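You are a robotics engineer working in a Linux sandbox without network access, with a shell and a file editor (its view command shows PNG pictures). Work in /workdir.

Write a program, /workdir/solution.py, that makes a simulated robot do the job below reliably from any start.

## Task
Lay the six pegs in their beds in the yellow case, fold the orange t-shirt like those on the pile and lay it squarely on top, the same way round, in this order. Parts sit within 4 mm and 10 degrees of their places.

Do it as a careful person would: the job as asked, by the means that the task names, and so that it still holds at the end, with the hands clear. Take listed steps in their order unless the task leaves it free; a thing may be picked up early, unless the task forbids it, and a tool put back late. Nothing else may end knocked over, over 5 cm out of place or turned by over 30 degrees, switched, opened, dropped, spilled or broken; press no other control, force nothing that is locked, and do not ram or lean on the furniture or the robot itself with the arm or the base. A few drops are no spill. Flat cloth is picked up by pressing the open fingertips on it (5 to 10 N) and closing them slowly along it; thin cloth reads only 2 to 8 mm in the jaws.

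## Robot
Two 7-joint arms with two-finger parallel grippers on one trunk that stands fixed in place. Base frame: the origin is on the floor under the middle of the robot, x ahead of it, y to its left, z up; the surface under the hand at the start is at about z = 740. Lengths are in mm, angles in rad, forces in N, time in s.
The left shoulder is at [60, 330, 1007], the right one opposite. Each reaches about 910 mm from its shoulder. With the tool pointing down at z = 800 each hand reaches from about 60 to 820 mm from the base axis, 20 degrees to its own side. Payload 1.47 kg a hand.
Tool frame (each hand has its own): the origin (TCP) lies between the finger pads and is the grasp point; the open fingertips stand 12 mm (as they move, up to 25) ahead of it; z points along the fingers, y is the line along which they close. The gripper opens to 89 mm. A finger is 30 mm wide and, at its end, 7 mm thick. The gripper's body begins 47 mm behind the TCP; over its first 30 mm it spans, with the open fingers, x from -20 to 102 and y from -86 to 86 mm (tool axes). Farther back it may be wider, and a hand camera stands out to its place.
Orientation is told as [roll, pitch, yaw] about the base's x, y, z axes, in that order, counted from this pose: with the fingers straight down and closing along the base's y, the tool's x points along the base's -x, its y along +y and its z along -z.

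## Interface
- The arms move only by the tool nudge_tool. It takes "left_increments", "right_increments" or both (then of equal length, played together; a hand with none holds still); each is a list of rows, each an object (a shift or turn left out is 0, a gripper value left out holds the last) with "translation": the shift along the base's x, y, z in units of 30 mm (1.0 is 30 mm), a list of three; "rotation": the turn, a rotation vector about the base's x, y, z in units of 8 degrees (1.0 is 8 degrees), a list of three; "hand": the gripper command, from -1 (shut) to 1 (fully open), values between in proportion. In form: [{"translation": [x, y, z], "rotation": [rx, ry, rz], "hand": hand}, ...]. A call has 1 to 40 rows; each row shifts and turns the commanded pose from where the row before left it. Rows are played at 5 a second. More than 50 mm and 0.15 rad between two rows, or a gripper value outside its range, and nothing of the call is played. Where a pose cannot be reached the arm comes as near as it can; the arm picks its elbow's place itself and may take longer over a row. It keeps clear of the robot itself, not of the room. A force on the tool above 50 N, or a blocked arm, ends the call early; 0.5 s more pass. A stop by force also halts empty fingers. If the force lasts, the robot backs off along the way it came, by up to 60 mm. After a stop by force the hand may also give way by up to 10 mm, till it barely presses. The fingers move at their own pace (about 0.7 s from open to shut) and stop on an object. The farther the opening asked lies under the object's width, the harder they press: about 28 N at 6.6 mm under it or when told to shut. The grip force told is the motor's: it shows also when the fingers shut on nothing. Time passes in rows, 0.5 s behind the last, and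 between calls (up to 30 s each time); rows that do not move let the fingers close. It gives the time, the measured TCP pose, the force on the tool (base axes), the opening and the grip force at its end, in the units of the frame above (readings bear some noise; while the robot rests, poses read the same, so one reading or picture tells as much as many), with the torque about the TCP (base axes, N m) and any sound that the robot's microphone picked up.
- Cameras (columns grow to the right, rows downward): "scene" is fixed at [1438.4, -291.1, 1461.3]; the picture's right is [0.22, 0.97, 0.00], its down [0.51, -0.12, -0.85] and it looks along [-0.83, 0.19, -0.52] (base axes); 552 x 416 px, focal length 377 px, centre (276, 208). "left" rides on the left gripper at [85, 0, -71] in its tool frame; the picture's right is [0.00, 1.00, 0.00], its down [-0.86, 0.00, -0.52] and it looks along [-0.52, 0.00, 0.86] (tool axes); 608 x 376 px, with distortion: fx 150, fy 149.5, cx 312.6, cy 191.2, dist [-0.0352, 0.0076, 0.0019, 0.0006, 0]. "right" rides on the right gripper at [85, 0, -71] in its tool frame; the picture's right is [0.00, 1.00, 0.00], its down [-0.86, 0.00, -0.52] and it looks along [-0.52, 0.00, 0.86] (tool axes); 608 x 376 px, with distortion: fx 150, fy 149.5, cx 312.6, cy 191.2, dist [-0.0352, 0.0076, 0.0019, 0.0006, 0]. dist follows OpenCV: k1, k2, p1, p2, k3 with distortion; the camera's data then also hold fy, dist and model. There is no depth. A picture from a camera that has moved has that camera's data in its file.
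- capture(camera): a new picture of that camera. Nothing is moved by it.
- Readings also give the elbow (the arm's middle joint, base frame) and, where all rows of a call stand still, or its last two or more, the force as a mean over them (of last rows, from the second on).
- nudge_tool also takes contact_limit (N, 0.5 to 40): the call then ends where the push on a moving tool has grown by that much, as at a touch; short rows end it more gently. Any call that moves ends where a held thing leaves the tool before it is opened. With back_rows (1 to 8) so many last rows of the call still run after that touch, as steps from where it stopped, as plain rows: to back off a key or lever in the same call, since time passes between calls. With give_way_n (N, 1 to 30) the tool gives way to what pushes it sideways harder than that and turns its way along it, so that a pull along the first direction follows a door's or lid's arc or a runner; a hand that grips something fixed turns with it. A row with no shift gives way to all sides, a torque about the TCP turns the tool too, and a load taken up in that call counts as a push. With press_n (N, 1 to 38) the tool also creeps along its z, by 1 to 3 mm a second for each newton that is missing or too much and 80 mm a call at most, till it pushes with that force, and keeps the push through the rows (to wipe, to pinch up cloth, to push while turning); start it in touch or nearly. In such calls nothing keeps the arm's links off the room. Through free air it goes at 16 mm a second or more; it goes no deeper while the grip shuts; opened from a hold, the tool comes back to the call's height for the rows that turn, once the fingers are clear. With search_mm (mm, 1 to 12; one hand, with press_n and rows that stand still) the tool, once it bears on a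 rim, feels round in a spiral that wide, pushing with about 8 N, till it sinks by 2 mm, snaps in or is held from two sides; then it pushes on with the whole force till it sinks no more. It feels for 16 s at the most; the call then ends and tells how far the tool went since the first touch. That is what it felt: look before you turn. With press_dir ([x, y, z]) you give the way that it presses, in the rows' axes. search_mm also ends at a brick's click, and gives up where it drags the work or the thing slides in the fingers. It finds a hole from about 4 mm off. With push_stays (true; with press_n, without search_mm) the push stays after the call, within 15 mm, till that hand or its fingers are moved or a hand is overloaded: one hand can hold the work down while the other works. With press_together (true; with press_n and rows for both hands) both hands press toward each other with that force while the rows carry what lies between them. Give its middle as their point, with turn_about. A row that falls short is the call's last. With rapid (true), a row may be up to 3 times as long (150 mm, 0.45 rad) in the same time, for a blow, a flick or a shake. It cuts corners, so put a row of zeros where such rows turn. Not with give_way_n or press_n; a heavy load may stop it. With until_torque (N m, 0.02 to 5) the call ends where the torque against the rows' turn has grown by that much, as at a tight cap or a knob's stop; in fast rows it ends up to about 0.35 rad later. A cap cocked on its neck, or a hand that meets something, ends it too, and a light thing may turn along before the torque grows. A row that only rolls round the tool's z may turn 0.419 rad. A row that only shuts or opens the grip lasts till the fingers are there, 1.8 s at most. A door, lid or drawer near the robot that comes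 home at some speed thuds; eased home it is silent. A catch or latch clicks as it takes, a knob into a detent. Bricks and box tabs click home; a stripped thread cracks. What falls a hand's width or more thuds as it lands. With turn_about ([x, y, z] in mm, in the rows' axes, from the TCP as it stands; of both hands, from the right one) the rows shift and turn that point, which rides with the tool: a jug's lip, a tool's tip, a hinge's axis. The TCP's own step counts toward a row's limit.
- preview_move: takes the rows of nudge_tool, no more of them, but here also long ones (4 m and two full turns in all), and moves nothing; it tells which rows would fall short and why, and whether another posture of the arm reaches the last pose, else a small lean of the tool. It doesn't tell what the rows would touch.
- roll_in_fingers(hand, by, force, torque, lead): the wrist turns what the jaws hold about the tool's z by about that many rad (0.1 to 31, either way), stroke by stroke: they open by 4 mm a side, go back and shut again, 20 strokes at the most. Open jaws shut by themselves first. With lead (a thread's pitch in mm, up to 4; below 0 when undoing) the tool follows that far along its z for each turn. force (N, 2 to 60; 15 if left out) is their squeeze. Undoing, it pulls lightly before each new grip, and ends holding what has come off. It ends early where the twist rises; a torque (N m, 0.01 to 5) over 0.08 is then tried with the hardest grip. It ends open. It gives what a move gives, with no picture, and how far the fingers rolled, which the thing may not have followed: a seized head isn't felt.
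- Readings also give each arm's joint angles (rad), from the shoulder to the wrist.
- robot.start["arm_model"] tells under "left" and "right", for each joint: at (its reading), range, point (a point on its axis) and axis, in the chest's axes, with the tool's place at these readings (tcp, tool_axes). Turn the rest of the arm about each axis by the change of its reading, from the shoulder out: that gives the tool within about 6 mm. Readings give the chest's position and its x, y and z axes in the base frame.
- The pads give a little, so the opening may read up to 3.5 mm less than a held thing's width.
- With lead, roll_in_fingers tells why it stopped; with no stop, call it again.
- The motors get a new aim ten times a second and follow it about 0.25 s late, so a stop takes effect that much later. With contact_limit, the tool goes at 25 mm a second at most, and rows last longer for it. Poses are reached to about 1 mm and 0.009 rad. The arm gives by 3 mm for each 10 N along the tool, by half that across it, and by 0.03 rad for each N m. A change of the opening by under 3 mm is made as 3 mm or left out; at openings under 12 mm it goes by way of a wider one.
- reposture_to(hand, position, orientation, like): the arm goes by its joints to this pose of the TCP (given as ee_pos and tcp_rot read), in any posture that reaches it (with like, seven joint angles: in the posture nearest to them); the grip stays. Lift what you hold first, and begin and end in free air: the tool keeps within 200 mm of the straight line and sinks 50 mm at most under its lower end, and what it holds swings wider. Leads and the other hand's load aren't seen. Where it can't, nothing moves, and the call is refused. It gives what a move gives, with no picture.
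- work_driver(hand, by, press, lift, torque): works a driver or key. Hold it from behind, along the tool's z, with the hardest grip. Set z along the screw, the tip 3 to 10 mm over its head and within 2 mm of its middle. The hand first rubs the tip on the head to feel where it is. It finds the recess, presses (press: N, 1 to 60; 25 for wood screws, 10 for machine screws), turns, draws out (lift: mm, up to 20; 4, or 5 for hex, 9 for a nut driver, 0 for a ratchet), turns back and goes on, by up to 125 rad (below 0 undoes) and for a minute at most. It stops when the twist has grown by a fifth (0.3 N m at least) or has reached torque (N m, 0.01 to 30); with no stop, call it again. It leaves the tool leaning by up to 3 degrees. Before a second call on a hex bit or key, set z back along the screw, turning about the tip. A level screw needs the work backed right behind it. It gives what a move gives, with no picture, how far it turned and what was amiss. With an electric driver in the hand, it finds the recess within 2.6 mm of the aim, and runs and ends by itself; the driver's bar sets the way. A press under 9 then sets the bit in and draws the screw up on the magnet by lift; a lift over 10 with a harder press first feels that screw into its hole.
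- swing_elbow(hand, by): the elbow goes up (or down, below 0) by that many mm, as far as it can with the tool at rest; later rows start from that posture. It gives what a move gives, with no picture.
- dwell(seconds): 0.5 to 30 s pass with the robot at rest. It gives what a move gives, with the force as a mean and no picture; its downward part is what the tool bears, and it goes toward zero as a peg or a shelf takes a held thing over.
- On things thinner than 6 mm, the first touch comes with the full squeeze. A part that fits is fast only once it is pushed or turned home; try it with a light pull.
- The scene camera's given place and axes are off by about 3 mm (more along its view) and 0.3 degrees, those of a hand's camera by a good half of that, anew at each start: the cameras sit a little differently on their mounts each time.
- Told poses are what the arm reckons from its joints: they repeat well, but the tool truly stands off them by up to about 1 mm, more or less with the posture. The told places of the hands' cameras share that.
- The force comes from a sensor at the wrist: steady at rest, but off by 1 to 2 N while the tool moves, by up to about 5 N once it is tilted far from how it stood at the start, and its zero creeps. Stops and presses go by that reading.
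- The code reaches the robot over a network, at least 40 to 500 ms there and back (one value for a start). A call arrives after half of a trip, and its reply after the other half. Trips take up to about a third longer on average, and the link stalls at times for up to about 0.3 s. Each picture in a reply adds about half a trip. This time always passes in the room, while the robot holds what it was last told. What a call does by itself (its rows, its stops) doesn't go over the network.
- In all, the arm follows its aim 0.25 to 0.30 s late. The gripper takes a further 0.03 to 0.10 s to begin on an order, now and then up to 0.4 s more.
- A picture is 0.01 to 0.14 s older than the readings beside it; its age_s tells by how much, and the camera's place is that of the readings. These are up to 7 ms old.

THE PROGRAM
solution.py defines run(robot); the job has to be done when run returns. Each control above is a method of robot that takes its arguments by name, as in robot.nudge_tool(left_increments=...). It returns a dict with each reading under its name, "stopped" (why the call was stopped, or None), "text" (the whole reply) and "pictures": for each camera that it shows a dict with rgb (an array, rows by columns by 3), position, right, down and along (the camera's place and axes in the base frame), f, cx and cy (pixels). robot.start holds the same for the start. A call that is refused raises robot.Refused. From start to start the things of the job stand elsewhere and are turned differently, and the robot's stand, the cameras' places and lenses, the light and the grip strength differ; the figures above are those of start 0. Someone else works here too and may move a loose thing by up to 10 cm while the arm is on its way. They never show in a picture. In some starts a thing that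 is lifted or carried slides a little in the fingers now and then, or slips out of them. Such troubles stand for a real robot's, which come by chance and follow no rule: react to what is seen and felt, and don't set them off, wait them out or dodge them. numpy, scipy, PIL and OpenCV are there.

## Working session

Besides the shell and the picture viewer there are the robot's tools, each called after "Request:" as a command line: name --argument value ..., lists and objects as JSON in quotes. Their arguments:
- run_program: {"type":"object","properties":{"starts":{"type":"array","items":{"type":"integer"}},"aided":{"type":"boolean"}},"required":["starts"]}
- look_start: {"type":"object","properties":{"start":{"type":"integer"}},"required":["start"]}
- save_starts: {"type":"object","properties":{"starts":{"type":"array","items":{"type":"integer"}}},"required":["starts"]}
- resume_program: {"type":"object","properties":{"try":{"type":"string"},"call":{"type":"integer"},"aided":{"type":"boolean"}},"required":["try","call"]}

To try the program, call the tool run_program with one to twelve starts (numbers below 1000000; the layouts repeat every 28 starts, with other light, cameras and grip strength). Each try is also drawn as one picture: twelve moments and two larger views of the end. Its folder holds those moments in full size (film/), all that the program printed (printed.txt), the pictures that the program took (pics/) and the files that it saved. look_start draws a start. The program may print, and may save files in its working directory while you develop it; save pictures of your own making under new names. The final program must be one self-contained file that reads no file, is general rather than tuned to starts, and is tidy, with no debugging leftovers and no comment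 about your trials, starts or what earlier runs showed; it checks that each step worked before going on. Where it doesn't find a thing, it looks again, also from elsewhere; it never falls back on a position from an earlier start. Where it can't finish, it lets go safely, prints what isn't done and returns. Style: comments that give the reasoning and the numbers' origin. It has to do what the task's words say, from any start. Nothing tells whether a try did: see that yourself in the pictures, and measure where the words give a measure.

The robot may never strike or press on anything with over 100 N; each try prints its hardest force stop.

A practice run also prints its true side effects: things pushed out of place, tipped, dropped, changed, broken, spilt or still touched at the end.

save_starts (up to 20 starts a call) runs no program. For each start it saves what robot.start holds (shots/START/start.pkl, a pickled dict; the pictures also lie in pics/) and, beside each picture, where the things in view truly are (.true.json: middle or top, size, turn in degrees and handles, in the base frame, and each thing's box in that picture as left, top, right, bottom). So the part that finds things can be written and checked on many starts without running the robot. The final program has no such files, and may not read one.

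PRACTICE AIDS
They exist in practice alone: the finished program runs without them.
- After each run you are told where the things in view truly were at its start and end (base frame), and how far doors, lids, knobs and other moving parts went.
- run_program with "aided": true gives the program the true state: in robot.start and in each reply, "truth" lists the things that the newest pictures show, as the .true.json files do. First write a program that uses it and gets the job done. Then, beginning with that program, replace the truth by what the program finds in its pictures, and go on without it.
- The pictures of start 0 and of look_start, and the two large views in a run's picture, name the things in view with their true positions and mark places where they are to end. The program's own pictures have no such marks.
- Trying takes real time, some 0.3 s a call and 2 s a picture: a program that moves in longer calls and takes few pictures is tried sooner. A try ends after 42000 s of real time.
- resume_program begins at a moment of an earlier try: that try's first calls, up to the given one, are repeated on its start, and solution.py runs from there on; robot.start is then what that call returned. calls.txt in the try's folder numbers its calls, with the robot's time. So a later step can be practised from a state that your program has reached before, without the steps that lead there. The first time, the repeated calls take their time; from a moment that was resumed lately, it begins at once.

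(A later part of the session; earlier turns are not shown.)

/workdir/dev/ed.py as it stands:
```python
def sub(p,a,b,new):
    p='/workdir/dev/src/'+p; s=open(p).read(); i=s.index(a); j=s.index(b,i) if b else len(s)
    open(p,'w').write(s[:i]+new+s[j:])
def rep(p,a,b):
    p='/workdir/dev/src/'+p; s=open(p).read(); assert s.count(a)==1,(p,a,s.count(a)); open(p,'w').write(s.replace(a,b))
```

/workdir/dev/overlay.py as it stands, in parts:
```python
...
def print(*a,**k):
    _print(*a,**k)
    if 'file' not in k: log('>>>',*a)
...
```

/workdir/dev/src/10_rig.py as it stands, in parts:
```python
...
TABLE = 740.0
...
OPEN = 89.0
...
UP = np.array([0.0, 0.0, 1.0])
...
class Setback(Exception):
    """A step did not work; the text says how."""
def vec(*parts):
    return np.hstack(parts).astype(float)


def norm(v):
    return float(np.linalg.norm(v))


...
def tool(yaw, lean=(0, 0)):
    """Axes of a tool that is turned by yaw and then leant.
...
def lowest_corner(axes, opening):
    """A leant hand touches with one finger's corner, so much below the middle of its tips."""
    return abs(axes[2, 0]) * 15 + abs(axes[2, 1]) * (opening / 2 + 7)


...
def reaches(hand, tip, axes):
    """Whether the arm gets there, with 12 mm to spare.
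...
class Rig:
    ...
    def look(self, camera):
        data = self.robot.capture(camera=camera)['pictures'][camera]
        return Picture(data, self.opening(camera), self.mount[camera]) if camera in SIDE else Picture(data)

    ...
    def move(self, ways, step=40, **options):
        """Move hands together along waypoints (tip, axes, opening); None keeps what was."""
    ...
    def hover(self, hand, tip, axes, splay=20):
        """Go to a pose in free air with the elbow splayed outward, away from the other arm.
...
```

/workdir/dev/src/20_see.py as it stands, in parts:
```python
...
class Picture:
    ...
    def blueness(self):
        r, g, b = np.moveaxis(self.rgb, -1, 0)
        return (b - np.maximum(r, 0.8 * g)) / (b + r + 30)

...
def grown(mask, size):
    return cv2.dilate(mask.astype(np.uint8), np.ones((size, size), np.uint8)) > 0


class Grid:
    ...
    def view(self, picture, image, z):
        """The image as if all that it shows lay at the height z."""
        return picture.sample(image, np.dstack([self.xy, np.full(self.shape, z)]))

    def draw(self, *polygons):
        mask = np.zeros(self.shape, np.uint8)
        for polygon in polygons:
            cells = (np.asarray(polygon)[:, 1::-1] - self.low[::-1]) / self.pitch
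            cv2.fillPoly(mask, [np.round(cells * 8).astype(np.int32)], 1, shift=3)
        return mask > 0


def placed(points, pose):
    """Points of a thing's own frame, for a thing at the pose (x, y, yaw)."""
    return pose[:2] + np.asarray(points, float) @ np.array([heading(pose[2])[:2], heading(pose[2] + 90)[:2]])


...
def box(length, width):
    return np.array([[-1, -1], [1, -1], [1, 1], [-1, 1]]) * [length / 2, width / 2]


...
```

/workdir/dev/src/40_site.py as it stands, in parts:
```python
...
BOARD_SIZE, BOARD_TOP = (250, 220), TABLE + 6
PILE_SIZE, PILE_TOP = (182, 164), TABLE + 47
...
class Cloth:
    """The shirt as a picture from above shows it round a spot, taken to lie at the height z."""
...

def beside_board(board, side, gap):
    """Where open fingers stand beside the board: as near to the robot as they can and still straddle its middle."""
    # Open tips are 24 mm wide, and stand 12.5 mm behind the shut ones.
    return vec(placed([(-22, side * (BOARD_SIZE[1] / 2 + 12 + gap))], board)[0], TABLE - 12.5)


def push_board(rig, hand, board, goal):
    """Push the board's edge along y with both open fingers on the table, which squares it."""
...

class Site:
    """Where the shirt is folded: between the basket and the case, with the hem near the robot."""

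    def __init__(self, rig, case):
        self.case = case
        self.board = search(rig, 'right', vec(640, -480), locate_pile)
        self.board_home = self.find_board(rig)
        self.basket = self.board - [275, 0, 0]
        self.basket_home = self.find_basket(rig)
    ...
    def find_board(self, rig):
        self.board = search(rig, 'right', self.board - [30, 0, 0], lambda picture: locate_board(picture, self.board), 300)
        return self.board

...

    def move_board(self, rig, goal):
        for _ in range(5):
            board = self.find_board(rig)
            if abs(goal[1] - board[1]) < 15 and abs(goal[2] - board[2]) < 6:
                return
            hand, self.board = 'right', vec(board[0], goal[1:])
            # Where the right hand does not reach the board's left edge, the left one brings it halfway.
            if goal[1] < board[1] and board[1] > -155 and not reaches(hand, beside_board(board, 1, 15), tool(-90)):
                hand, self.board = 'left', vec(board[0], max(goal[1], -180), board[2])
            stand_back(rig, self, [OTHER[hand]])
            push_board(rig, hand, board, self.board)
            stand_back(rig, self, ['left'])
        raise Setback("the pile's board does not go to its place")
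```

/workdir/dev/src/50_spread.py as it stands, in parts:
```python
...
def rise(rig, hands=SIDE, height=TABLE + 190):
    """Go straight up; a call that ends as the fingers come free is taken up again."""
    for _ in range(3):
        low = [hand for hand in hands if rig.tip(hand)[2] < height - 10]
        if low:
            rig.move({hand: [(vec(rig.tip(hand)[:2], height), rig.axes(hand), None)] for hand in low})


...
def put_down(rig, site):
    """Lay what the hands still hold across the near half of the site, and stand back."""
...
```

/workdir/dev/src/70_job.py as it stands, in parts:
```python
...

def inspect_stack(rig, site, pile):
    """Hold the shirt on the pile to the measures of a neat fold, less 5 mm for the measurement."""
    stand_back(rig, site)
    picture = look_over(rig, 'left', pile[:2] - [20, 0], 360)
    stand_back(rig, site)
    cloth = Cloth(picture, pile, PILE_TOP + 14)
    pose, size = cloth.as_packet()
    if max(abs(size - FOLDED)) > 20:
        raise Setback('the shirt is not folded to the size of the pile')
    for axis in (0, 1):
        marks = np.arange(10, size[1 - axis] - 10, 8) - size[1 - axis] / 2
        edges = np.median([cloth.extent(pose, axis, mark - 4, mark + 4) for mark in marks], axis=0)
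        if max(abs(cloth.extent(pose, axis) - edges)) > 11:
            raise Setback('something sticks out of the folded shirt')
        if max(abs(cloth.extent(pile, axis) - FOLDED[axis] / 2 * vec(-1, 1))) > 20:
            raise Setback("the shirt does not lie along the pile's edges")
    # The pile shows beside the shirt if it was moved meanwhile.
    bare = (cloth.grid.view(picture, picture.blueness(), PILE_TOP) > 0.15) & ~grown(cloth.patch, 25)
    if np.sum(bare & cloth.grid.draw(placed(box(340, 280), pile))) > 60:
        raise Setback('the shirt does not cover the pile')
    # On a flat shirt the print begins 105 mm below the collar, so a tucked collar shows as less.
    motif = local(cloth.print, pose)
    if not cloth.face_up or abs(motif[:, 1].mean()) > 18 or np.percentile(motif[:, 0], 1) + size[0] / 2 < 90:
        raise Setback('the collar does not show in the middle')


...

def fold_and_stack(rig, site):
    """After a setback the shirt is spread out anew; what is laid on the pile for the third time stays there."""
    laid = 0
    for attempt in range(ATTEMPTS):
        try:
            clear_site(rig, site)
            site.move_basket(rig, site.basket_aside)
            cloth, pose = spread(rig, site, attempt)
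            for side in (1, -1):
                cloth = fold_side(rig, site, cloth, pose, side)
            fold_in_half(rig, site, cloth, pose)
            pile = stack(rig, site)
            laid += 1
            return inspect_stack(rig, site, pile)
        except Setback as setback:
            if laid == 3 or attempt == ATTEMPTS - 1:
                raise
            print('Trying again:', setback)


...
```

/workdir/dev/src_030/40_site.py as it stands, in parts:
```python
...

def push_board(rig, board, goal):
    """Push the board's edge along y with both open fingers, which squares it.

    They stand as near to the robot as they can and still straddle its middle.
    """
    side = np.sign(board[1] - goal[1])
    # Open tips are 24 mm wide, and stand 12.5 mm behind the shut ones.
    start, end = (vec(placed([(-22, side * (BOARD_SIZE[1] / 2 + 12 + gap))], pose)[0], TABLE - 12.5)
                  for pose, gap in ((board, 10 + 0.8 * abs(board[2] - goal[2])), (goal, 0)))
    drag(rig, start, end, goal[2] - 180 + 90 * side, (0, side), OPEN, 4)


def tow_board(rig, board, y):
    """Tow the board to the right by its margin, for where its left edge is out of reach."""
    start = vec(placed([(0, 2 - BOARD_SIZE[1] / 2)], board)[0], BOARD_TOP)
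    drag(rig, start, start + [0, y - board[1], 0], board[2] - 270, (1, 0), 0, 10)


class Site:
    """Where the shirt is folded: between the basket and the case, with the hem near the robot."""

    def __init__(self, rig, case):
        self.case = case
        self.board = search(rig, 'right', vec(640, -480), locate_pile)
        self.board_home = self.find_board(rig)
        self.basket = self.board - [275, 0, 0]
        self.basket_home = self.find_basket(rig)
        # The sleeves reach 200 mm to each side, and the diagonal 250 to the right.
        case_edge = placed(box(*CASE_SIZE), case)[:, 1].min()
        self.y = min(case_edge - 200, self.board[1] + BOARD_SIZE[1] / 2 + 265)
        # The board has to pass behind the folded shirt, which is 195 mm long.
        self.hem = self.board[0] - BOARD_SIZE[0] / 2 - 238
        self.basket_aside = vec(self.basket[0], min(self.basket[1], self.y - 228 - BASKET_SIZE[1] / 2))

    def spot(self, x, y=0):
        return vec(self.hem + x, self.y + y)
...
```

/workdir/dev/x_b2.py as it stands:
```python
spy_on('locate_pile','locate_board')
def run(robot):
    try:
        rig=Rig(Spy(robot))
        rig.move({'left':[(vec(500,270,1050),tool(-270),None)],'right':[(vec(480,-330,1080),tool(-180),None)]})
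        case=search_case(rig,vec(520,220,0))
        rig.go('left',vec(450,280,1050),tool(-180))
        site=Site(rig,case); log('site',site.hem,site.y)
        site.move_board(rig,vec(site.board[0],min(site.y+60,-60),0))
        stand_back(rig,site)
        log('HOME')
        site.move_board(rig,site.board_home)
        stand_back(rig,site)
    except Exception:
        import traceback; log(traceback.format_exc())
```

```bash
cd /workdir; for s in 13 5 8 22 27; do echo == $s; grep -h "locate_board\|HOME\|SHORT\|REFUSED\|Trace\|site \|!!" runs/031_start$s/log.txt | cut -c1-140 | tr '\n' ';'; echo; done; echo; grep -v "cap right\|locate_pile" runs/031_start17/log.txt | cut -c1-170 | sed -n '5,80p'
```

```text
== 13
    locate_board [711.2, -409.9, -0.3];site 348.1819626553971 -34.91643906053838;    locate_board [711.1, -409.8, -0.4];    SHORT right [689, -182, 734] [-1, -2, -7];    locate_board [709.7, -56.1, -0.2];HOME;    locate_board [709.3, -56.2, -0.2];    locate_board [707.8, -168.7, -0.3];    SHORT right [686, -288, 734] [0, 1, -7];    locate_board [706.2, -411.3, -0.1];
== 5
    locate_board [703.7, -403.1, -1.0];site 340.65364972948055 -28.08680897193517;    locate_board [703.6, -403.5, -1.0];    SHORT right [682, -182, 734] [0, 0, -6];    locate_board [704.6, -56.5, -0.4];HOME;    locate_board [704.7, -56.4, -0.5];    locate_board [703.5, -172.9, -0.7];    SHORT right [684, -281, 734] [0, 1, -6];    locate_board [699.3, -407.4, -1.2];
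== 8
    locate_board [739.6, -488.5, -1.6];site 376.5870964000869 -113.48565615323741;    locate_board [739.8, -488.2, -1.6];    SHORT right [718, -182, 734] [0, -1, -6];    locate_board [740.9, -55.8, -0.1];HOME;    locate_board [741.0, -55.8, -0.1];    locate_board [740.1, -157.1, -0.7];    SHORT right [721, -366, 734] [0, 0, -6];    locate_board [734.2, -492.4, -1.6];
== 22
    locate_board [700.0, -458.3, 2.8];site 336.95773566923197 -105.06503709889468;    locate_board [699.7, -458.5, 2.8];    SHORT right [678, -182, 734] [1, -1, -7];    locate_board [698.6, -55.1, -0.3];HOME;    locate_board [698.5, -55.3, -0.2];    locate_board [696.8, -179.8, -0.4];    SHORT right [669, -338, 734] [0, 2, -7];    locate_board [694.7, -460.7, 2.5];
== 27
    locate_board [691.8, -349.5, -1.7];site 328.77254326864136 11.811066863306081;    locate_board [692.3, -349.6, -1.7];    SHORT right [670, -182, 734] [-1, 0, -6];    locate_board [690.7, -53.3, -0.1];HOME;    locate_board [691.0, -53.4, -0.2];    locate_board [689.8, -177.4, 0.1];    SHORT right [672, -227, 734] [1, 4, -6];    locate_board [686.6, -348.2, -1.5];

#5 look_from t=15.1 r=9 R=[572, -478, 1073] w88.8 g0 [0, 0, 0] 
#7 look_from t=17.6 r=7 R=[660, -442, 952] w88.8 g0 [0, 0, 0] 
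    locate_board [750.0, -440.3, -2.6]
#9 look_from t=21.4 r=10 R=[408, -440, 1073] w88.8 g0 [0, 0, 0] 
site 387.0314430799367 -65.31966656259868
#11 look_from t=24.9 r=10 R=[650, -442, 954] w88.8 g0 [0, 0, 0] 
    locate_board [749.9, -440.8, -2.6]
#13 hover t=27.5 r=5 L=[518, 234, 1045] w88.8 g0 [0, 0, 0] e[100, 322, 1302] j[13, -2, -1, 107, 0, 76, 12] 
#14 hover t=31.0 r=7 R=[720, -572, 953] w88.8 g0 [0, 0, 0] e[297, -411, 1168] j[-18, 47, -3, 52, 1, 75, 70] 
#15 push_board t=33.4 r=8 R=[721, -573, 758] w88.8 g0 [0, 0, 0] 
#16 push_board t=42.2 r=40 R=[728, -183, 752] w88.8 g0 [0, -3, 3] 
    SHORT right [728, -182, 734] [0, -1, -6]
#17 rise t=44.4 r=6 R=[727, -182, 953] w88.8 g0 [0, 0, 0] 
#18 look_from t=47.8 r=7 R=[652, -60, 953] w88.8 g0 [0, 0, 0] 
    locate_board [751.1, -56.5, -0.2]
#20 hover t=50.3 r=7 R=[516, -365, 1045] w88.8 g0 [0, 0, 0] e[91, -332, 1303] j[-5, -4, 0, 109, 0, 75, -4] 
HOME
#21 look_from t=53.6 r=8 R=[654, -58, 953] w88.8 g0 [0, 0, 0] 
    locate_board [751.2, -56.4, -0.2]
#23 hover t=56.2 r=5 R=[517, -367, 1046] w88.8 g0 [0, 0, 0] e[92, -332, 1303] j[-6, -4, 1, 108, 0, 76, -5] 
#24 hover t=59.0 r=6 L=[728, 80, 951] w88.8 g0 [0, 0, 0] e[300, 260, 1169] j[15, 47, 5, 54, 5, 71, 106] 
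#25 push_board t=61.4 r=5 L=[729, 80, 759] w88.8 g0 [0, 0, 1] 
#26 push_board t=66.2 r=16 L=[728, -44, 759] w89.6 g0 [0, 3, 5] 
#27 rise t=68.8 r=10 L=[727, -44, 947] w88.8 g0 [1, 0, 0] 
#28 hover t=72.3 r=9 L=[518, 234, 1046] w88.8 g0 [0, 0, 0] e[100, 321, 1302] j[8, -2, 4, 107, 0, 76, 12] 
#29 look_from t=74.6 r=7 R=[653, -179, 952] w88.8 g0 [0, 0, 0] 
    locate_board [758.0, -152.8, 2.3]
#31 hover t=77.7 r=6 R=[517, -365, 1045] w88.8 g0 [0, 0, 0] e[91, -332, 1303] j[-6, -4, 2, 109, 0, 75, -4] 
#32 hover t=80.7 r=6 L=[729, -9, 949] w88.8 g0 [1, 0, 1] e[316, 273, 1147] j[8, 52, 23, 54, 11, 61, 107] 
#33 push_board t=82.9 r=4 L=[732, -9, 758] w88.8 g0 [0, 1, 4] 
#34 push_board t=86.7 r=16 L=[729, -45, 758] w90.0 g2 [0, 4, 5] 
#35 rise t=88.6 r=8 L=[727, -46, 948] w88.8 g0 [1, 1, 0] 
#36 hover t=91.4 r=6 L=[517, 235, 1045] w88.8 g0 [0, 0, 0] e[98, 321, 1302] j[6, -3, 5, 107, 0, 75, 12] 
#37 look_from t=94.4 r=6 R=[660, -182, 954] w88.8 g0 [0, 0, 0] 
    locate_board [759.4, -154.5, 2.9]
#39 hover t=96.6 r=4 R=[517, -366, 1046] w88.8 g0 [0, 0, 0] e[91, -332, 1303] j[-6, -4, 2, 109, 0, 75, -5] 
#40 hover t=99.6 r=7 L=[729, -12, 948] w88.8 g0 [1, 0, 0] e[317, 269, 1145] j[9, 53, 22, 52, 12, 62, 108] 
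#41 push_board t=101.8 r=6 L=[731, -10, 758] w88.8 g0 [1, 1, 3] 
#42 push_board t=105.7 r=12 L=[729, -45, 758] w90.0 g1 [0, 4, 5] 
#43 rise t=107.6 r=9 L=[728, -46, 948] w88.8 g0 [1, 0, 1] 
#44 hover t=110.5 r=10 L=[517, 235, 1045] w88.8 g0 [0, 0, 0] e[98, 321, 1302] j[8, -3, 3, 107, 0, 75, 12] 
#45 look_from t=113.4 r=7 R=[661, -180, 953] w88.8 g0 [0, 0, 0] 
    locate_board [759.4, -154.6, 3.0]
#47 hover t=115.7 r=7 R=[517, -365, 1046] w88.8 g0 [0, 0, 0] e[90, -332, 1303] j[-7, -4, 2, 109, 0, 75, -5] 
#48 hover t=118.6 r=7 L=[729, -12, 948] w88.8 g0 [1, 1, 0] e[317, 271, 1146] j[9, 53, 23, 53, 11, 61, 108] 
#49 push_board t=120.8 r=6 L=[730, -11, 758] w88.8 g0 [1, 0, 4] 
#50 push_board t=124.6 r=10 L=[729, -44, 758] w90.0 g1 [0, 3, 5] 
#51 rise t=126.5 r=6 L=[728, -45, 949] w88.8 g0 [1, 1, 1] 
#52 hover t=129.4 r=7 L=[516, 235, 1044] w88.8 g0 [0, 0, 0] e[98, 321, 1302] j[9, -3, 3, 107, 0, 76, 12] 
#53 look_from t=131.9 r=8 R=[660, -179, 953] w88.8 g0 [0, 0, 0] 
    locate_board [759.3, -155.3, 2.8]
#55 hover t=135.4 r=7 R=[729, -30, 951] w88.8 g0 [0, 0, 0] e[313, -280, 1155] j[7, 51, 23, 53, 4, 66, -70] 
#56 push_board t=137.6 r=5 R=[731, -29, 757] w88.8 g0 [1, -1, 2] 
#57 push_board t=145.0 r=46 R=[742, -317, 752] w88.8 g0 [0, 3, 4] 
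    SHORT right [743, -317, 734] [-1, 1, -6]
#58 rise t=147.1 r=9 R=[741, -318, 953] w88.8 g0 [0, 0, -1] 
Traceback (most recent call last):
  File "solution.py", line 1488, in run
    site.move_board(rig,site.board_home)
    ~~~~~~~~~~~~~~~^^^^^^^^^^^^^^^^^^^^^
  File "solution.py", line 917, in move_board
    raise Setback("the pile's board does not go to its place")
<run_path>.Setback: the pile's board does not go to its place
```

```bash
cd /workdir; cat > /tmp/e.py <<'EOF'
exec(open('/workdir/dev/ed.py').read())
sub('40_site.py','def beside_board(','class Site','''def push_board(rig, board, goal):
    """Push the board's edge along y with the right hand's fingertips on the table; gives where it should be then.

    Both open fingers square the board, and stand as near to the robot as they
    can and still straddle its middle. They must not lean much toward the pile,
    though. Where they would have to, the shut fingers push at the middle and
    lean along the edge, till the board is within easy reach.
    """
    side, gap = np.sign(board[1] - goal[1]), 10 + 0.8 * abs(board[2] - goal[2])

    def beside(pose, gap):
        """The tips are 24 mm wide; open, they stand 12.5 mm behind their place when shut."""
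        return vec(placed([(ahead, side * (BOARD_SIZE[1] / 2 + 12 + gap))], pose)[0], TABLE - 12.5 * opening / OPEN)

    def waypoint(tip, above):
        leant = [tool(goal[2] - 180 + 90 * side, angle * vec(toward)) for angle in range(30)]
        axes = next((a for a in leant if reaches('right', tip, a)), leant[-1])
        return tip + (lowest_corner(axes, opening) + above) * UP, axes, opening

    ahead, toward, opening = -22, (0, side), OPEN
    if side > 0 and board[1] > -230 and not reaches('right', beside(board, gap), tool(-90, (0, 5))):
        ahead, toward, opening, goal = 3, (1, 0), 0, vec(board[0], max(goal[1], -250), board[2])
    start, end = beside(board, gap), beside(goal, 0)
    rig.hover('right', *waypoint(start, 200)[:2])
    rig.move({'right': [waypoint(start, above) for above in (70, 18, 5)]})
    # The press lasts for one call only. Easing in and out keeps the top shirt from sliding.
    count = int(np.clip(norm(end - start) / 12, 6, 31))
    shares = vec(np.zeros(8), (1 - np.cos(np.linspace(0, np.pi, count + 1))) / 2)
    rig.move({'right': [waypoint(start + share * (end - start), 5) for share in shares]},
             press_n=4, press_dir=[0, 0, -1])
    rise(rig, ['right'])
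    return vec(board[0], goal[1:])


''')
sub('40_site.py','    def move_board(self',None,'''    def move_board(self, rig, goal):
        for _ in range(5):
            board = self.find_board(rig)
            if abs(goal[1] - board[1]) < 15 and abs(goal[2] - board[2]) < 6:
                return
            self.board = push_board(rig, board, goal)
        raise Setback("the pile's board does not go to its place")


''')
EOF
python3 /tmp/e.py; sh dev/build.sh dev/x_b2.py; echo ok
```

```text
ok
```

Request:
run_program --starts '[17,8,13,23,25,20]' --aided true

```text
start 17: the program ran to its end; ended at 88 s after 35 calls; force stops 0; side effects: none; picture: runs/032_start17/film.png
truly, at the start (base frame, mm): yellow peg case middle [531.0, 293.0, 747.0], turned -19.0 degrees; blue storm peg middle [722.0, 209.0, 752.0], turned 97.0 degrees; blue storm peg middle [721.0, 303.0, 752.0], turned 84.0 degrees; blue storm peg middle [766.0, 209.0, 752.0], turned -85.0 degrees; blue storm peg middle [765.0, 303.0, 752.0], turned -95.0 degrees; blue storm peg middle [810.0, 209.0, 752.0], turned 95.0 degrees; blue storm peg middle [809.0, 304.0, 752.0], turned 86.0 degrees; orange t-shirt middle [481.0, -450.0, 778.0], its own corners (two of the hem, then the upper outer ends) [[578.0, -418.0, 747.0], [486.0, -414.0, 745.0], [413.0, -377.0, 748.0], [516.0, -545.0, 745.0]], the middle of its top edge [387.0, -490.0, 755.0], 23% lying open; peg tray middle [765.0, 256.0, 746.0], turned 91.0 degrees; small white clothes basket middle [480.0, -460.0, 785.0], turned 90.0 degrees
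truly, at the end (base frame, mm): yellow peg case middle [531.0, 293.0, 747.0], turned -19.0 degrees; blue storm peg middle [722.0, 209.0, 752.0], turned 97.0 degrees; blue storm peg middle [721.0, 303.0, 752.0], turned 84.0 degrees; blue storm peg middle [766.0, 209.0, 752.0], turned -85.0 degrees; blue storm peg middle [765.0, 303.0, 752.0], turned -95.0 degrees; blue storm peg middle [810.0, 209.0, 752.0], turned 95.0 degrees; blue storm peg middle [809.0, 304.0, 752.0], turned 86.0 degrees; orange t-shirt middle [481.0, -450.0, 778.0], its own corners (two of the hem, then the upper outer ends) [[578.0, -418.0, 747.0], [486.0, -414.0, 745.0], [413.0, -377.0, 748.0], [516.0, -545.0, 745.0]], the middle of its top edge [387.0, -490.0, 755.0], 23% lying open; small white clothes basket middle [480.0, -460.0, 785.0], turned 90.0 degrees; folded blue t-shirt middle [751.0, -446.0, 776.0], turned 88.0 degrees; folded green t-shirt middle [748.0, -442.0, 756.0], turned 87.0 degrees; t-shirt pile board middle [747.0, -443.0, 743.0], turned 87.0 degrees; peg tray middle [765.0, 256.0, 746.0], turned 91.0 degrees

start 8: the program ran to its end; ended at 98 s after 35 calls; force stops 0; side effects: none; picture: runs/032_start8/film.png
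truly, at the start (base frame, mm): yellow peg case middle [588.0, 186.0, 747.0], turned 94.0 degrees; blue storm peg middle [720.0, 229.0, 752.0], turned 89.0 degrees; blue storm peg middle [732.0, 323.0, 752.0], turned 76.0 degrees; blue storm peg middle [764.0, 223.0, 752.0], turned -93.0 degrees; blue storm peg middle [776.0, 317.0, 752.0], turned -103.0 degrees; blue storm peg middle [808.0, 218.0, 752.0], turned 87.0 degrees; blue storm peg middle [820.0, 311.0, 752.0], turned 78.0 degrees; orange t-shirt middle [471.0, -420.0, 778.0], its own corners (two of the hem, then the upper outer ends) [[568.0, -391.0, 747.0], [476.0, -385.0, 745.0], [404.0, -346.0, 748.0], [502.0, -516.0, 745.0]], the middle of its top edge [375.0, -458.0, 755.0], 23% lying open; laundry soap bar middle [580.0, 740.0, 875.0], turned -160.0 degrees; small white clothes basket middle [469.0, -431.0, 785.0], turned 88.0 degrees
truly, at the end (base frame, mm): yellow peg case middle [588.0, 186.0, 747.0], turned 94.0 degrees; blue storm peg middle [720.0, 229.0, 752.0], turned 89.0 degrees; blue storm peg middle [732.0, 323.0, 752.0], turned 76.0 degrees; blue storm peg middle [764.0, 223.0, 752.0], turned -93.0 degrees; blue storm peg middle [776.0, 317.0, 752.0], turned -103.0 degrees; blue storm peg middle [808.0, 218.0, 752.0], turned 87.0 degrees; blue storm peg middle [820.0, 311.0, 752.0], turned 78.0 degrees; orange t-shirt middle [471.0, -420.0, 778.0], its own corners (two of the hem, then the upper outer ends) [[568.0, -391.0, 747.0], [476.0, -385.0, 745.0], [404.0, -346.0, 748.0], [502.0, -516.0, 745.0]], the middle of its top edge [375.0, -458.0, 755.0], 23% lying open; small white clothes basket middle [469.0, -431.0, 785.0], turned 88.0 degrees; folded blue t-shirt middle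 [743.0, -494.0, 776.0], turned 89.0 degrees; folded green t-shirt middle [740.0, -490.0, 756.0], turned 87.0 degrees; t-shirt pile board middle [739.0, -492.0, 743.0], turned 88.0 degrees; peg tray middle [770.0, 270.0, 746.0], turned 83.0 degrees

start 13: the program ran to its end; ended at 86 s after 35 calls; force stops 0; side effects: none; picture: runs/032_start13/film.png
truly, at the start (base frame, mm): yellow peg case middle [503.0, 307.0, 747.0], turned 81.0 degrees; blue storm peg middle [692.0, 268.0, 752.0], turned 94.0 degrees; blue storm peg middle [696.0, 362.0, 752.0], turned 81.0 degrees; blue storm peg middle [736.0, 266.0, 752.0], turned -88.0 degrees; blue storm peg middle [740.0, 360.0, 752.0], turned -98.0 degrees; blue storm peg middle [780.0, 265.0, 752.0], turned 92.0 degrees; blue storm peg middle [784.0, 359.0, 752.0], turned 83.0 degrees; orange t-shirt middle [419.0, -368.0, 778.0], its own corners (two of the hem, then the upper outer ends) [[519.0, -347.0, 747.0], [428.0, -333.0, 745.0], [359.0, -288.0, 748.0], [442.0, -466.0, 745.0]], the middle of its top edge [321.0, -397.0, 755.0], 23% lying open; small white clothes basket middle [416.0, -378.0, 785.0], turned 83.0 degrees; peg tray middle [738.0, 313.0, 746.0], turned 88.0 degrees
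truly, at the end (base frame, mm): yellow peg case middle [503.0, 307.0, 747.0], turned 81.0 degrees; blue storm peg middle [692.0, 268.0, 752.0], turned 94.0 degrees; blue storm peg middle [696.0, 362.0, 752.0], turned 81.0 degrees; blue storm peg middle [736.0, 266.0, 752.0], turned -88.0 degrees; blue storm peg middle [740.0, 360.0, 752.0], turned -98.0 degrees; blue storm peg middle [780.0, 265.0, 752.0], turned 92.0 degrees; blue storm peg middle [784.0, 359.0, 752.0], turned 83.0 degrees; orange t-shirt middle [419.0, -368.0, 778.0], its own corners (two of the hem, then the upper outer ends) [[519.0, -347.0, 747.0], [428.0, -333.0, 745.0], [359.0, -288.0, 748.0], [442.0, -466.0, 745.0]], the middle of its top edge [321.0, -397.0, 755.0], 23% lying open; small white clothes basket middle [416.0, -378.0, 785.0], turned 83.0 degrees; folded blue t-shirt middle [711.0, -416.0, 776.0], turned 90.0 degrees; folded green t-shirt middle [707.0, -412.0, 756.0], turned 89.0 degrees; t-shirt pile board middle [706.0, -414.0, 743.0], turned 90.0 degrees; peg tray middle [738.0, 313.0, 746.0], turned 88.0 degrees
truly, parts that move: blue mailer left front ear turns from 90 (shut) to 0 (open) degrees: -0 at the start, -0 to -0 on the way, -0 at the end; blue mailer front wall turns from 90 (shut) to 0 (open) degrees: 0 at the start, 0 to 0 on the way, 0 at the end; blue mailer right front ear turns from 90 (shut) to 0 (open) degrees: -0 at the start, -0 to -0 on the way, -0 at the end

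start 23: the program ran to its end; ended at 84 s after 29 calls; force stops 0; side effects: none; picture: runs/032_start23/film.png
truly, at the start (base frame, mm): yellow peg case middle [466.0, 144.0, 747.0], turned -46.0 degrees; blue storm peg middle [632.0, 127.0, 752.0], turned 96.0 degrees; blue storm peg middle [632.0, 221.0, 752.0], turned 83.0 degrees; blue storm peg middle [676.0, 126.0, 752.0], turned -86.0 degrees; blue storm peg middle [676.0, 221.0, 752.0], turned -96.0 degrees; blue storm peg middle [720.0, 126.0, 752.0], turned 94.0 degrees; blue storm peg middle [720.0, 220.0, 752.0], turned 85.0 degrees; orange t-shirt middle [381.0, -550.0, 778.0], its own corners (two of the hem, then the upper outer ends) [[478.0, -518.0, 747.0], [386.0, -514.0, 745.0], [313.0, -477.0, 748.0], [416.0, -645.0, 745.0]], the middle of its top edge [287.0, -590.0, 755.0], 23% lying open; laundry soap bar middle [480.0, 640.0, 875.0], turned -160.0 degrees; kitchen scale middle [710.0, 720.0, 869.0], turned 0.0 degrees; kitchen scale tare button middle [765.0, 634.0, 879.0], slid to -0.0 (shut 0.0, open 2.0)
truly, at the end (base frame, mm): yellow peg case middle [466.0, 144.0, 747.0], turned -46.0 degrees; blue storm peg middle [632.0, 127.0, 752.0], turned 96.0 degrees; blue storm peg middle [632.0, 221.0, 752.0], turned 83.0 degrees; blue storm peg middle [676.0, 126.0, 752.0], turned -86.0 degrees; blue storm peg middle [676.0, 221.0, 752.0], turned -96.0 degrees; blue storm peg middle [720.0, 126.0, 752.0], turned 94.0 degrees; blue storm peg middle [720.0, 220.0, 752.0], turned 85.0 degrees; orange t-shirt middle [381.0, -550.0, 778.0], its own corners (two of the hem, then the upper outer ends) [[478.0, -518.0, 747.0], [386.0, -514.0, 745.0], [313.0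, -477.0, 748.0], [416.0, -645.0, 745.0]], the middle of its top edge [287.0, -590.0, 755.0], 23% lying open; small white clothes basket middle [380.0, -560.0, 785.0], turned 90.0 degrees; folded blue t-shirt middle [642.0, -581.0, 776.0], turned 91.0 degrees; folded green t-shirt middle [638.0, -576.0, 756.0], turned 89.0 degrees; t-shirt pile board middle [637.0, -578.0, 743.0], turned 90.0 degrees; peg tray middle [676.0, 173.0, 746.0], turned 90.0 degrees
truly, parts that move: kitchen scale tare button slides from 0 (shut) to 2 (open) mm: -0 at the start, -0 to -0 on the way, -0 at the end; blue mailer front wall turns from 90 (shut) to 0 (open) degrees: 0 at the start, 0 to 0 on the way, 0 at the end; blue mailer right front ear turns from 90 (shut) to 0 (open) degrees: -0 at the start, -0 to -0 on the way, -0 at the end

start 25: the program ran to its end; ended at 83 s after 35 calls; force stops 0; side effects: none; picture: runs/032_start25/film.png
truly, at the start (base frame, mm): yellow peg case middle [523.0, 274.0, 747.0], turned -142.0 degrees; blue storm peg middle [691.0, 278.0, 752.0], turned 96.0 degrees; blue storm peg middle [691.0, 372.0, 752.0], turned 83.0 degrees; blue storm peg middle [735.0, 278.0, 752.0], turned -86.0 degrees; blue storm peg middle [735.0, 372.0, 752.0], turned -96.0 degrees; blue storm peg middle [779.0, 278.0, 752.0], turned 94.0 degrees; blue storm peg middle [779.0, 372.0, 752.0], turned 85.0 degrees; orange t-shirt middle [419.0, -396.0, 778.0], its own corners (two of the hem, then the upper outer ends) [[517.0, -369.0, 747.0], [426.0, -361.0, 745.0], [354.0, -321.0, 748.0], [449.0, -493.0, 745.0]], the middle of its top edge [323.0, -433.0, 755.0], 23% lying open; laundry soap bar middle [530.0, 790.0, 875.0],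 turned -160.0 degrees; small white clothes basket middle [417.0, -407.0, 785.0], turned 87.0 degrees
truly, at the end (base frame, mm): yellow peg case middle [523.0, 274.0, 747.0], turned -142.0 degrees; blue storm peg middle [691.0, 278.0, 752.0], turned 96.0 degrees; blue storm peg middle [691.0, 372.0, 752.0], turned 83.0 degrees; blue storm peg middle [735.0, 278.0, 752.0], turned -86.0 degrees; blue storm peg middle [735.0, 372.0, 752.0], turned -96.0 degrees; blue storm peg middle [779.0, 278.0, 752.0], turned 94.0 degrees; blue storm peg middle [779.0, 372.0, 752.0], turned 85.0 degrees; orange t-shirt middle [419.0, -396.0, 778.0], its own corners (two of the hem, then the upper outer ends) [[517.0, -369.0, 747.0], [426.0, -361.0, 745.0], [354.0, -321.0, 748.0], [449.0, -493.0, 745.0]], the middle of its top edge [323.0, -433.0, 755.0], 23% lying open; small white clothes basket middle [417.0, -407.0, 785.0], turned 87.0 degrees; folded blue t-shirt middle [700.0, -450.0, 776.0], turned 92.0 degrees; folded green t-shirt middle [695.0, -446.0, 756.0], turned 90.0 degrees; t-shirt pile board middle [695.0, -448.0, 743.0], turned 91.0 degrees; peg tray middle [735.0, 325.0, 746.0], turned 90.0 degrees

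start 20: the program ran to its end; ended at 69 s after 29 calls; force stops 0; side effects: none; picture: runs/032_start20/film.png
truly, at the start (base frame, mm): yellow peg case middle [451.0, 238.0, 747.0], turned 42.0 degrees; blue storm peg middle [635.0, 217.0, 752.0], turned 91.0 degrees; blue storm peg middle [642.0, 311.0, 752.0], turned 78.0 degrees; blue storm peg middle [679.0, 213.0, 752.0], turned -91.0 degrees; blue storm peg middle [686.0, 307.0, 752.0], turned -101.0 degrees; blue storm peg middle [722.0, 210.0, 752.0], turned 89.0 degrees; blue storm peg middle [730.0, 304.0, 752.0], turned 80.0 degrees; orange t-shirt middle [383.0, -426.0, 778.0], its own corners (two of the hem, then the upper outer ends) [[480.0, -396.0, 747.0], [389.0, -390.0, 745.0], [316.0, -352.0, 748.0], [415.0, -522.0, 745.0]], the middle of its top edge [288.0, -464.0, 755.0], 23% lying open; peg tray middle [682.0, 260.0, 746.0], turned 85.0 degrees; small white clothes basket middle [381.0, -436.0, 785.0], turned 88.0 degrees
truly, at the end (base frame, mm): yellow peg case middle [451.0, 238.0, 747.0], turned 42.0 degrees; blue storm peg middle [635.0, 217.0, 752.0], turned 91.0 degrees; blue storm peg middle [642.0, 311.0, 752.0], turned 78.0 degrees; blue storm peg middle [679.0, 213.0, 752.0], turned -91.0 degrees; blue storm peg middle [686.0, 307.0, 752.0], turned -101.0 degrees; blue storm peg middle [722.0, 210.0, 752.0], turned 89.0 degrees; blue storm peg middle [730.0, 304.0, 752.0], turned 80.0 degrees; orange t-shirt middle [383.0, -426.0, 778.0], its own corners (two of the hem, then the upper outer ends) [[480.0, -396.0, 747.0], [389.0, -390.0, 745.0], [316.0, -352.0, 748.0], [415.0, -522.0, 745.0]], the middle of its top edge [288.0, -464.0, 755.0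], 23% lying open; small white clothes basket middle [381.0, -436.0, 785.0], turned 88.0 degrees; folded blue t-shirt middle [655.0, -501.0, 776.0], turned 89.0 degrees; folded green t-shirt middle [650.0, -496.0, 756.0], turned 88.0 degrees; t-shirt pile board middle [650.0, -498.0, 743.0], turned 89.0 degrees; peg tray middle [682.0, 260.0, 746.0], turned 85.0 degrees
truly, parts that move: blue mailer left front ear turns from 90 (shut) to 0 (open) degrees: -0 at the start, -0 to -0 on the way, -0 at the end; blue mailer front wall turns from 90 (shut) to 0 (open) degrees: 0 at the start, 0 to 0 on the way, 0 at the end; blue mailer right front ear turns from 90 (shut) to 0 (open) degrees: -0 at the start, -0 to -0 on the way, -0 at the end
```

```bash
cd /workdir; for s in 17 8 13 23 25 20; do echo == $s; grep -h "locate_board\|HOME\|REFUSED\|Trace\|site \|!!" runs/032_start$s/log.txt | cut -c1-140 | sed 's/ *locate_board//' | tr '\n' ';'; echo; done; grep push_board runs/032_start17/log.txt runs/032_start8/log.txt -h| cut -c1-120
```

```text
== 17
 [750.9, -440.7, -2.7];site 387.908569867963 -65.73214430951572; [750.1, -440.6, -2.7]; [751.6, -54.9, -0.3];HOME; [751.7, -54.8, -0.2]; [749.9, -251.7, -0.1]; [747.3, -442.7, -2.6];
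== 8
 [739.5, -488.2, -1.6];site 376.5437956061443 -113.23854070002619; [739.7, -488.3, -1.6]; [741.4, -55.6, -0.2];HOME; [741.5, -55.5, -0.2]; [739.6, -251.7, 0.3]; [735.8, -489.6, -1.8];
== 13
 [711.1, -410.0, -0.3];site 348.13827958559636 -34.95585685715429; [711.1, -409.7, -0.3]; [709.6, -55.0, -0.1];HOME; [709.7, -55.4, -0.2]; [707.0, -251.6, -0.8]; [709.1, -412.3, -0.4];
== 23
 [640.5, -575.3, -0.2];site 277.4567479318631 -200.33994768962862; [640.7, -575.1, -0.2]; [642.4, -137.3, -0.4];HOME; [641.9, -137.8, -0.4]; [635.9, -580.9, -0.2];
== 25
 [699.8, -444.1, 0.4];site 336.76857872177914 -69.1248478279644; [699.6, -444.3, 0.4]; [713.0, -56.7, -0.5];HOME; [702.0, -56.7, -0.4]; [699.1, -252.7, -0.9]; [696.1, -447.1, 0.7];
== 20
 [654.5, -492.8, -1.3];site 291.54225044135137 -117.82739771473643; [654.4, -492.6, -1.3]; [655.1, -57.2, 0.3];HOME; [654.8, -57.3, 0.3]; [651.0, -496.9, -1.3];
#14 push_board t=29.0 r=7 R=[723, -573, 758] w88.8 g0 [0, 0, 0] 
#15 push_board t=37.9 r=36 R=[728, -182, 752] w88.8 g0 [0, -3, 4] 
#24 push_board t=57.1 r=5 R=[742, 79, 770] w0.0 g19 [0, 0, 0] 
#25 push_board t=63.1 r=22 R=[753, -125, 764] w0.0 g17 [0, 3, 4] 
#30 push_board t=74.3 r=4 R=[728, -117, 758] w88.8 g0 [0, 0, 0] 
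#31 push_board t=80.2 r=18 R=[735, -316, 752] w88.8 g0 [0, 3, 4] 
#14 push_board t=34.7 r=9 R=[714, -617, 759] w88.9 g0 [0, 0, -1] 
#15 push_board t=43.6 r=46 R=[718, -183, 752] w88.9 g0 [0, -3, 3] 
#24 push_board t=65.3 r=12 R=[733, 78, 770] w0.0 g23 [-1, 0, 1] 
#25 push_board t=71.5 r=28 R=[744, -125, 765] w0.0 g22 [-1, 4, 5] 
#30 push_board t=83.9 r=9 R=[717, -118, 758] w88.9 g0 [0, 0, 0] 
#31 push_board t=90.6 r=30 R=[721, -363, 752] w88.9 g1 [0, 4, 4] 
```

```bash
cd /workdir; cat > /tmp/e.py <<'EOF'
exec(open('/workdir/dev/ed.py').read())
rep('70_job.py','''def inspect_stack(rig, site, pile):''','''def covering(picture, pile):
    """The shirt on the pile. If either has been moved, the pile shows beside it."""
    cloth = Cloth(picture, pile, PILE_TOP + 14)
    bare = (cloth.grid.view(picture, picture.blueness(), PILE_TOP) > 0.15) & ~grown(cloth.patch, 25)
    if np.sum(bare & cloth.grid.draw(placed(box(340, 280), pile))) > 60:
        raise Setback('the shirt does not cover the pile')
    return cloth


def inspect_stack(rig, site, pile):''')
rep('70_job.py','''    cloth = Cloth(picture, pile, PILE_TOP + 14)
    pose, size''','''    cloth = covering(picture, pile)
    pose, size''')
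sub('70_job.py','    # The pile shows beside the shirt if','    # On a flat shirt','')
rep('70_job.py','''            fold_and_stack(rig, site)
            undone.pop(0)
        except Setback as setback:
            print('Giving up:', setback)
            put_down(rig, site)
        site.move_board(rig, site.board_home)
''','''            fold_and_stack(rig, site)
            site.move_board(rig, site.board_home)
            covering(rig.look('right'), site.board)
            undone.pop(0)
        except Setback as setback:
            print('Giving up:', setback)
            put_down(rig, site)
            site.move_board(rig, site.board_home)
''')
EOF
python3 /tmp/e.py; grep -l "seat_peg" runs/*/log.txt | wc -l; grep -H ">>>.*peg" runs/*/log.txt | cut -c1-130 | tail -40
```

```text
31
runs/017_start4/log.txt:>>> Trying again: the fingers came down on something beside the peg
runs/017_start4/log.txt:>>> Trying again: the fingers came down on something beside the peg
runs/017_start4/log.txt:>>> Trying again: the fingers came down on something beside the peg
runs/017_start4/log.txt:>>> Not done: not all the pegs lie in their beds
runs/017_start8/log.txt:>>> Trying again: the peg has been moved
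runs/017_start8/log.txt:>>> Trying again: the peg has been moved
runs/017_start8/log.txt:>>> Trying again: the peg has been moved
runs/017_start8/log.txt:>>> Trying again: the peg has been moved
runs/017_start8/log.txt:>>> Trying again: the peg has been moved
runs/017_start8/log.txt:>>> Trying again: the peg has been moved
runs/017_start8/log.txt:>>> Trying again: the peg has been moved
runs/017_start8/log.txt:>>> Trying again: the fingers came down on something beside the peg
runs/017_start8/log.txt:>>> Trying again: the fingers came down on something beside the peg
runs/017_start8/log.txt:>>> Trying again: the fingers came down on something beside the peg
runs/017_start8/log.txt:>>> Trying again: the peg has been moved
runs/017_start8/log.txt:>>> Not done: not all the pegs lie in their beds
runs/018_start10/log.txt:>>> Trying again: the peg is not in the fingers
runs/018_start12/log.txt:>>> Trying again: the peg is not in the fingers
runs/018_start17/log.txt:>>> Trying again: the fingers came down on something beside the peg
runs/018_start17/log.txt:>>> Trying again: the fingers came down on something beside the peg
runs/018_start17/log.txt:>>> Trying again: the fingers came down on something beside the peg
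runs/018_start17/log.txt:>>> Trying again: the fingers came down on something beside the peg
runs/018_start17/log.txt:>>> Trying again: the fingers came down on something beside the peg
runs/018_start17/log.txt:>>> Trying again: the fingers came down on something beside the peg
runs/018_start17/log.txt:>>> Trying again: the fingers came down on something beside the peg
runs/018_start26/log.txt:>>> Trying again: the peg slipped out
runs/018_start26/log.txt:>>> Trying again: the peg is not in the fingers
runs/019_start12/log.txt:>>> Trying again: the peg slipped out
runs/019_start17/log.txt:>>> Trying again: the peg is not in the fingers
runs/019_start17/log.txt:>>> Trying again: the peg is not in the fingers
runs/019_start17/log.txt:>>> Trying again: the peg is not in the fingers
runs/019_start17/log.txt:>>> Trying again: the peg is not in the fingers
runs/019_start24/log.txt:>>> Trying again: the peg is not in the fingers
runs/019_start8/log.txt:>>> Trying again: the peg is not in the fingers
runs/030_start11/log.txt:>>> Trying again: the peg is not in the fingers
runs/030_start11/log.txt:>>> Trying again: the peg is not in the fingers
runs/030_start13/log.txt:>>> Trying again: the peg is not in the fingers
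runs/030_start16/log.txt:>>> Trying again: the peg is not in the fingers
runs/030_start20/log.txt:>>> Trying again: the peg is not in the fingers
runs/030_start3/log.txt:>>> Trying again: the fingers came down on something beside the peg
```

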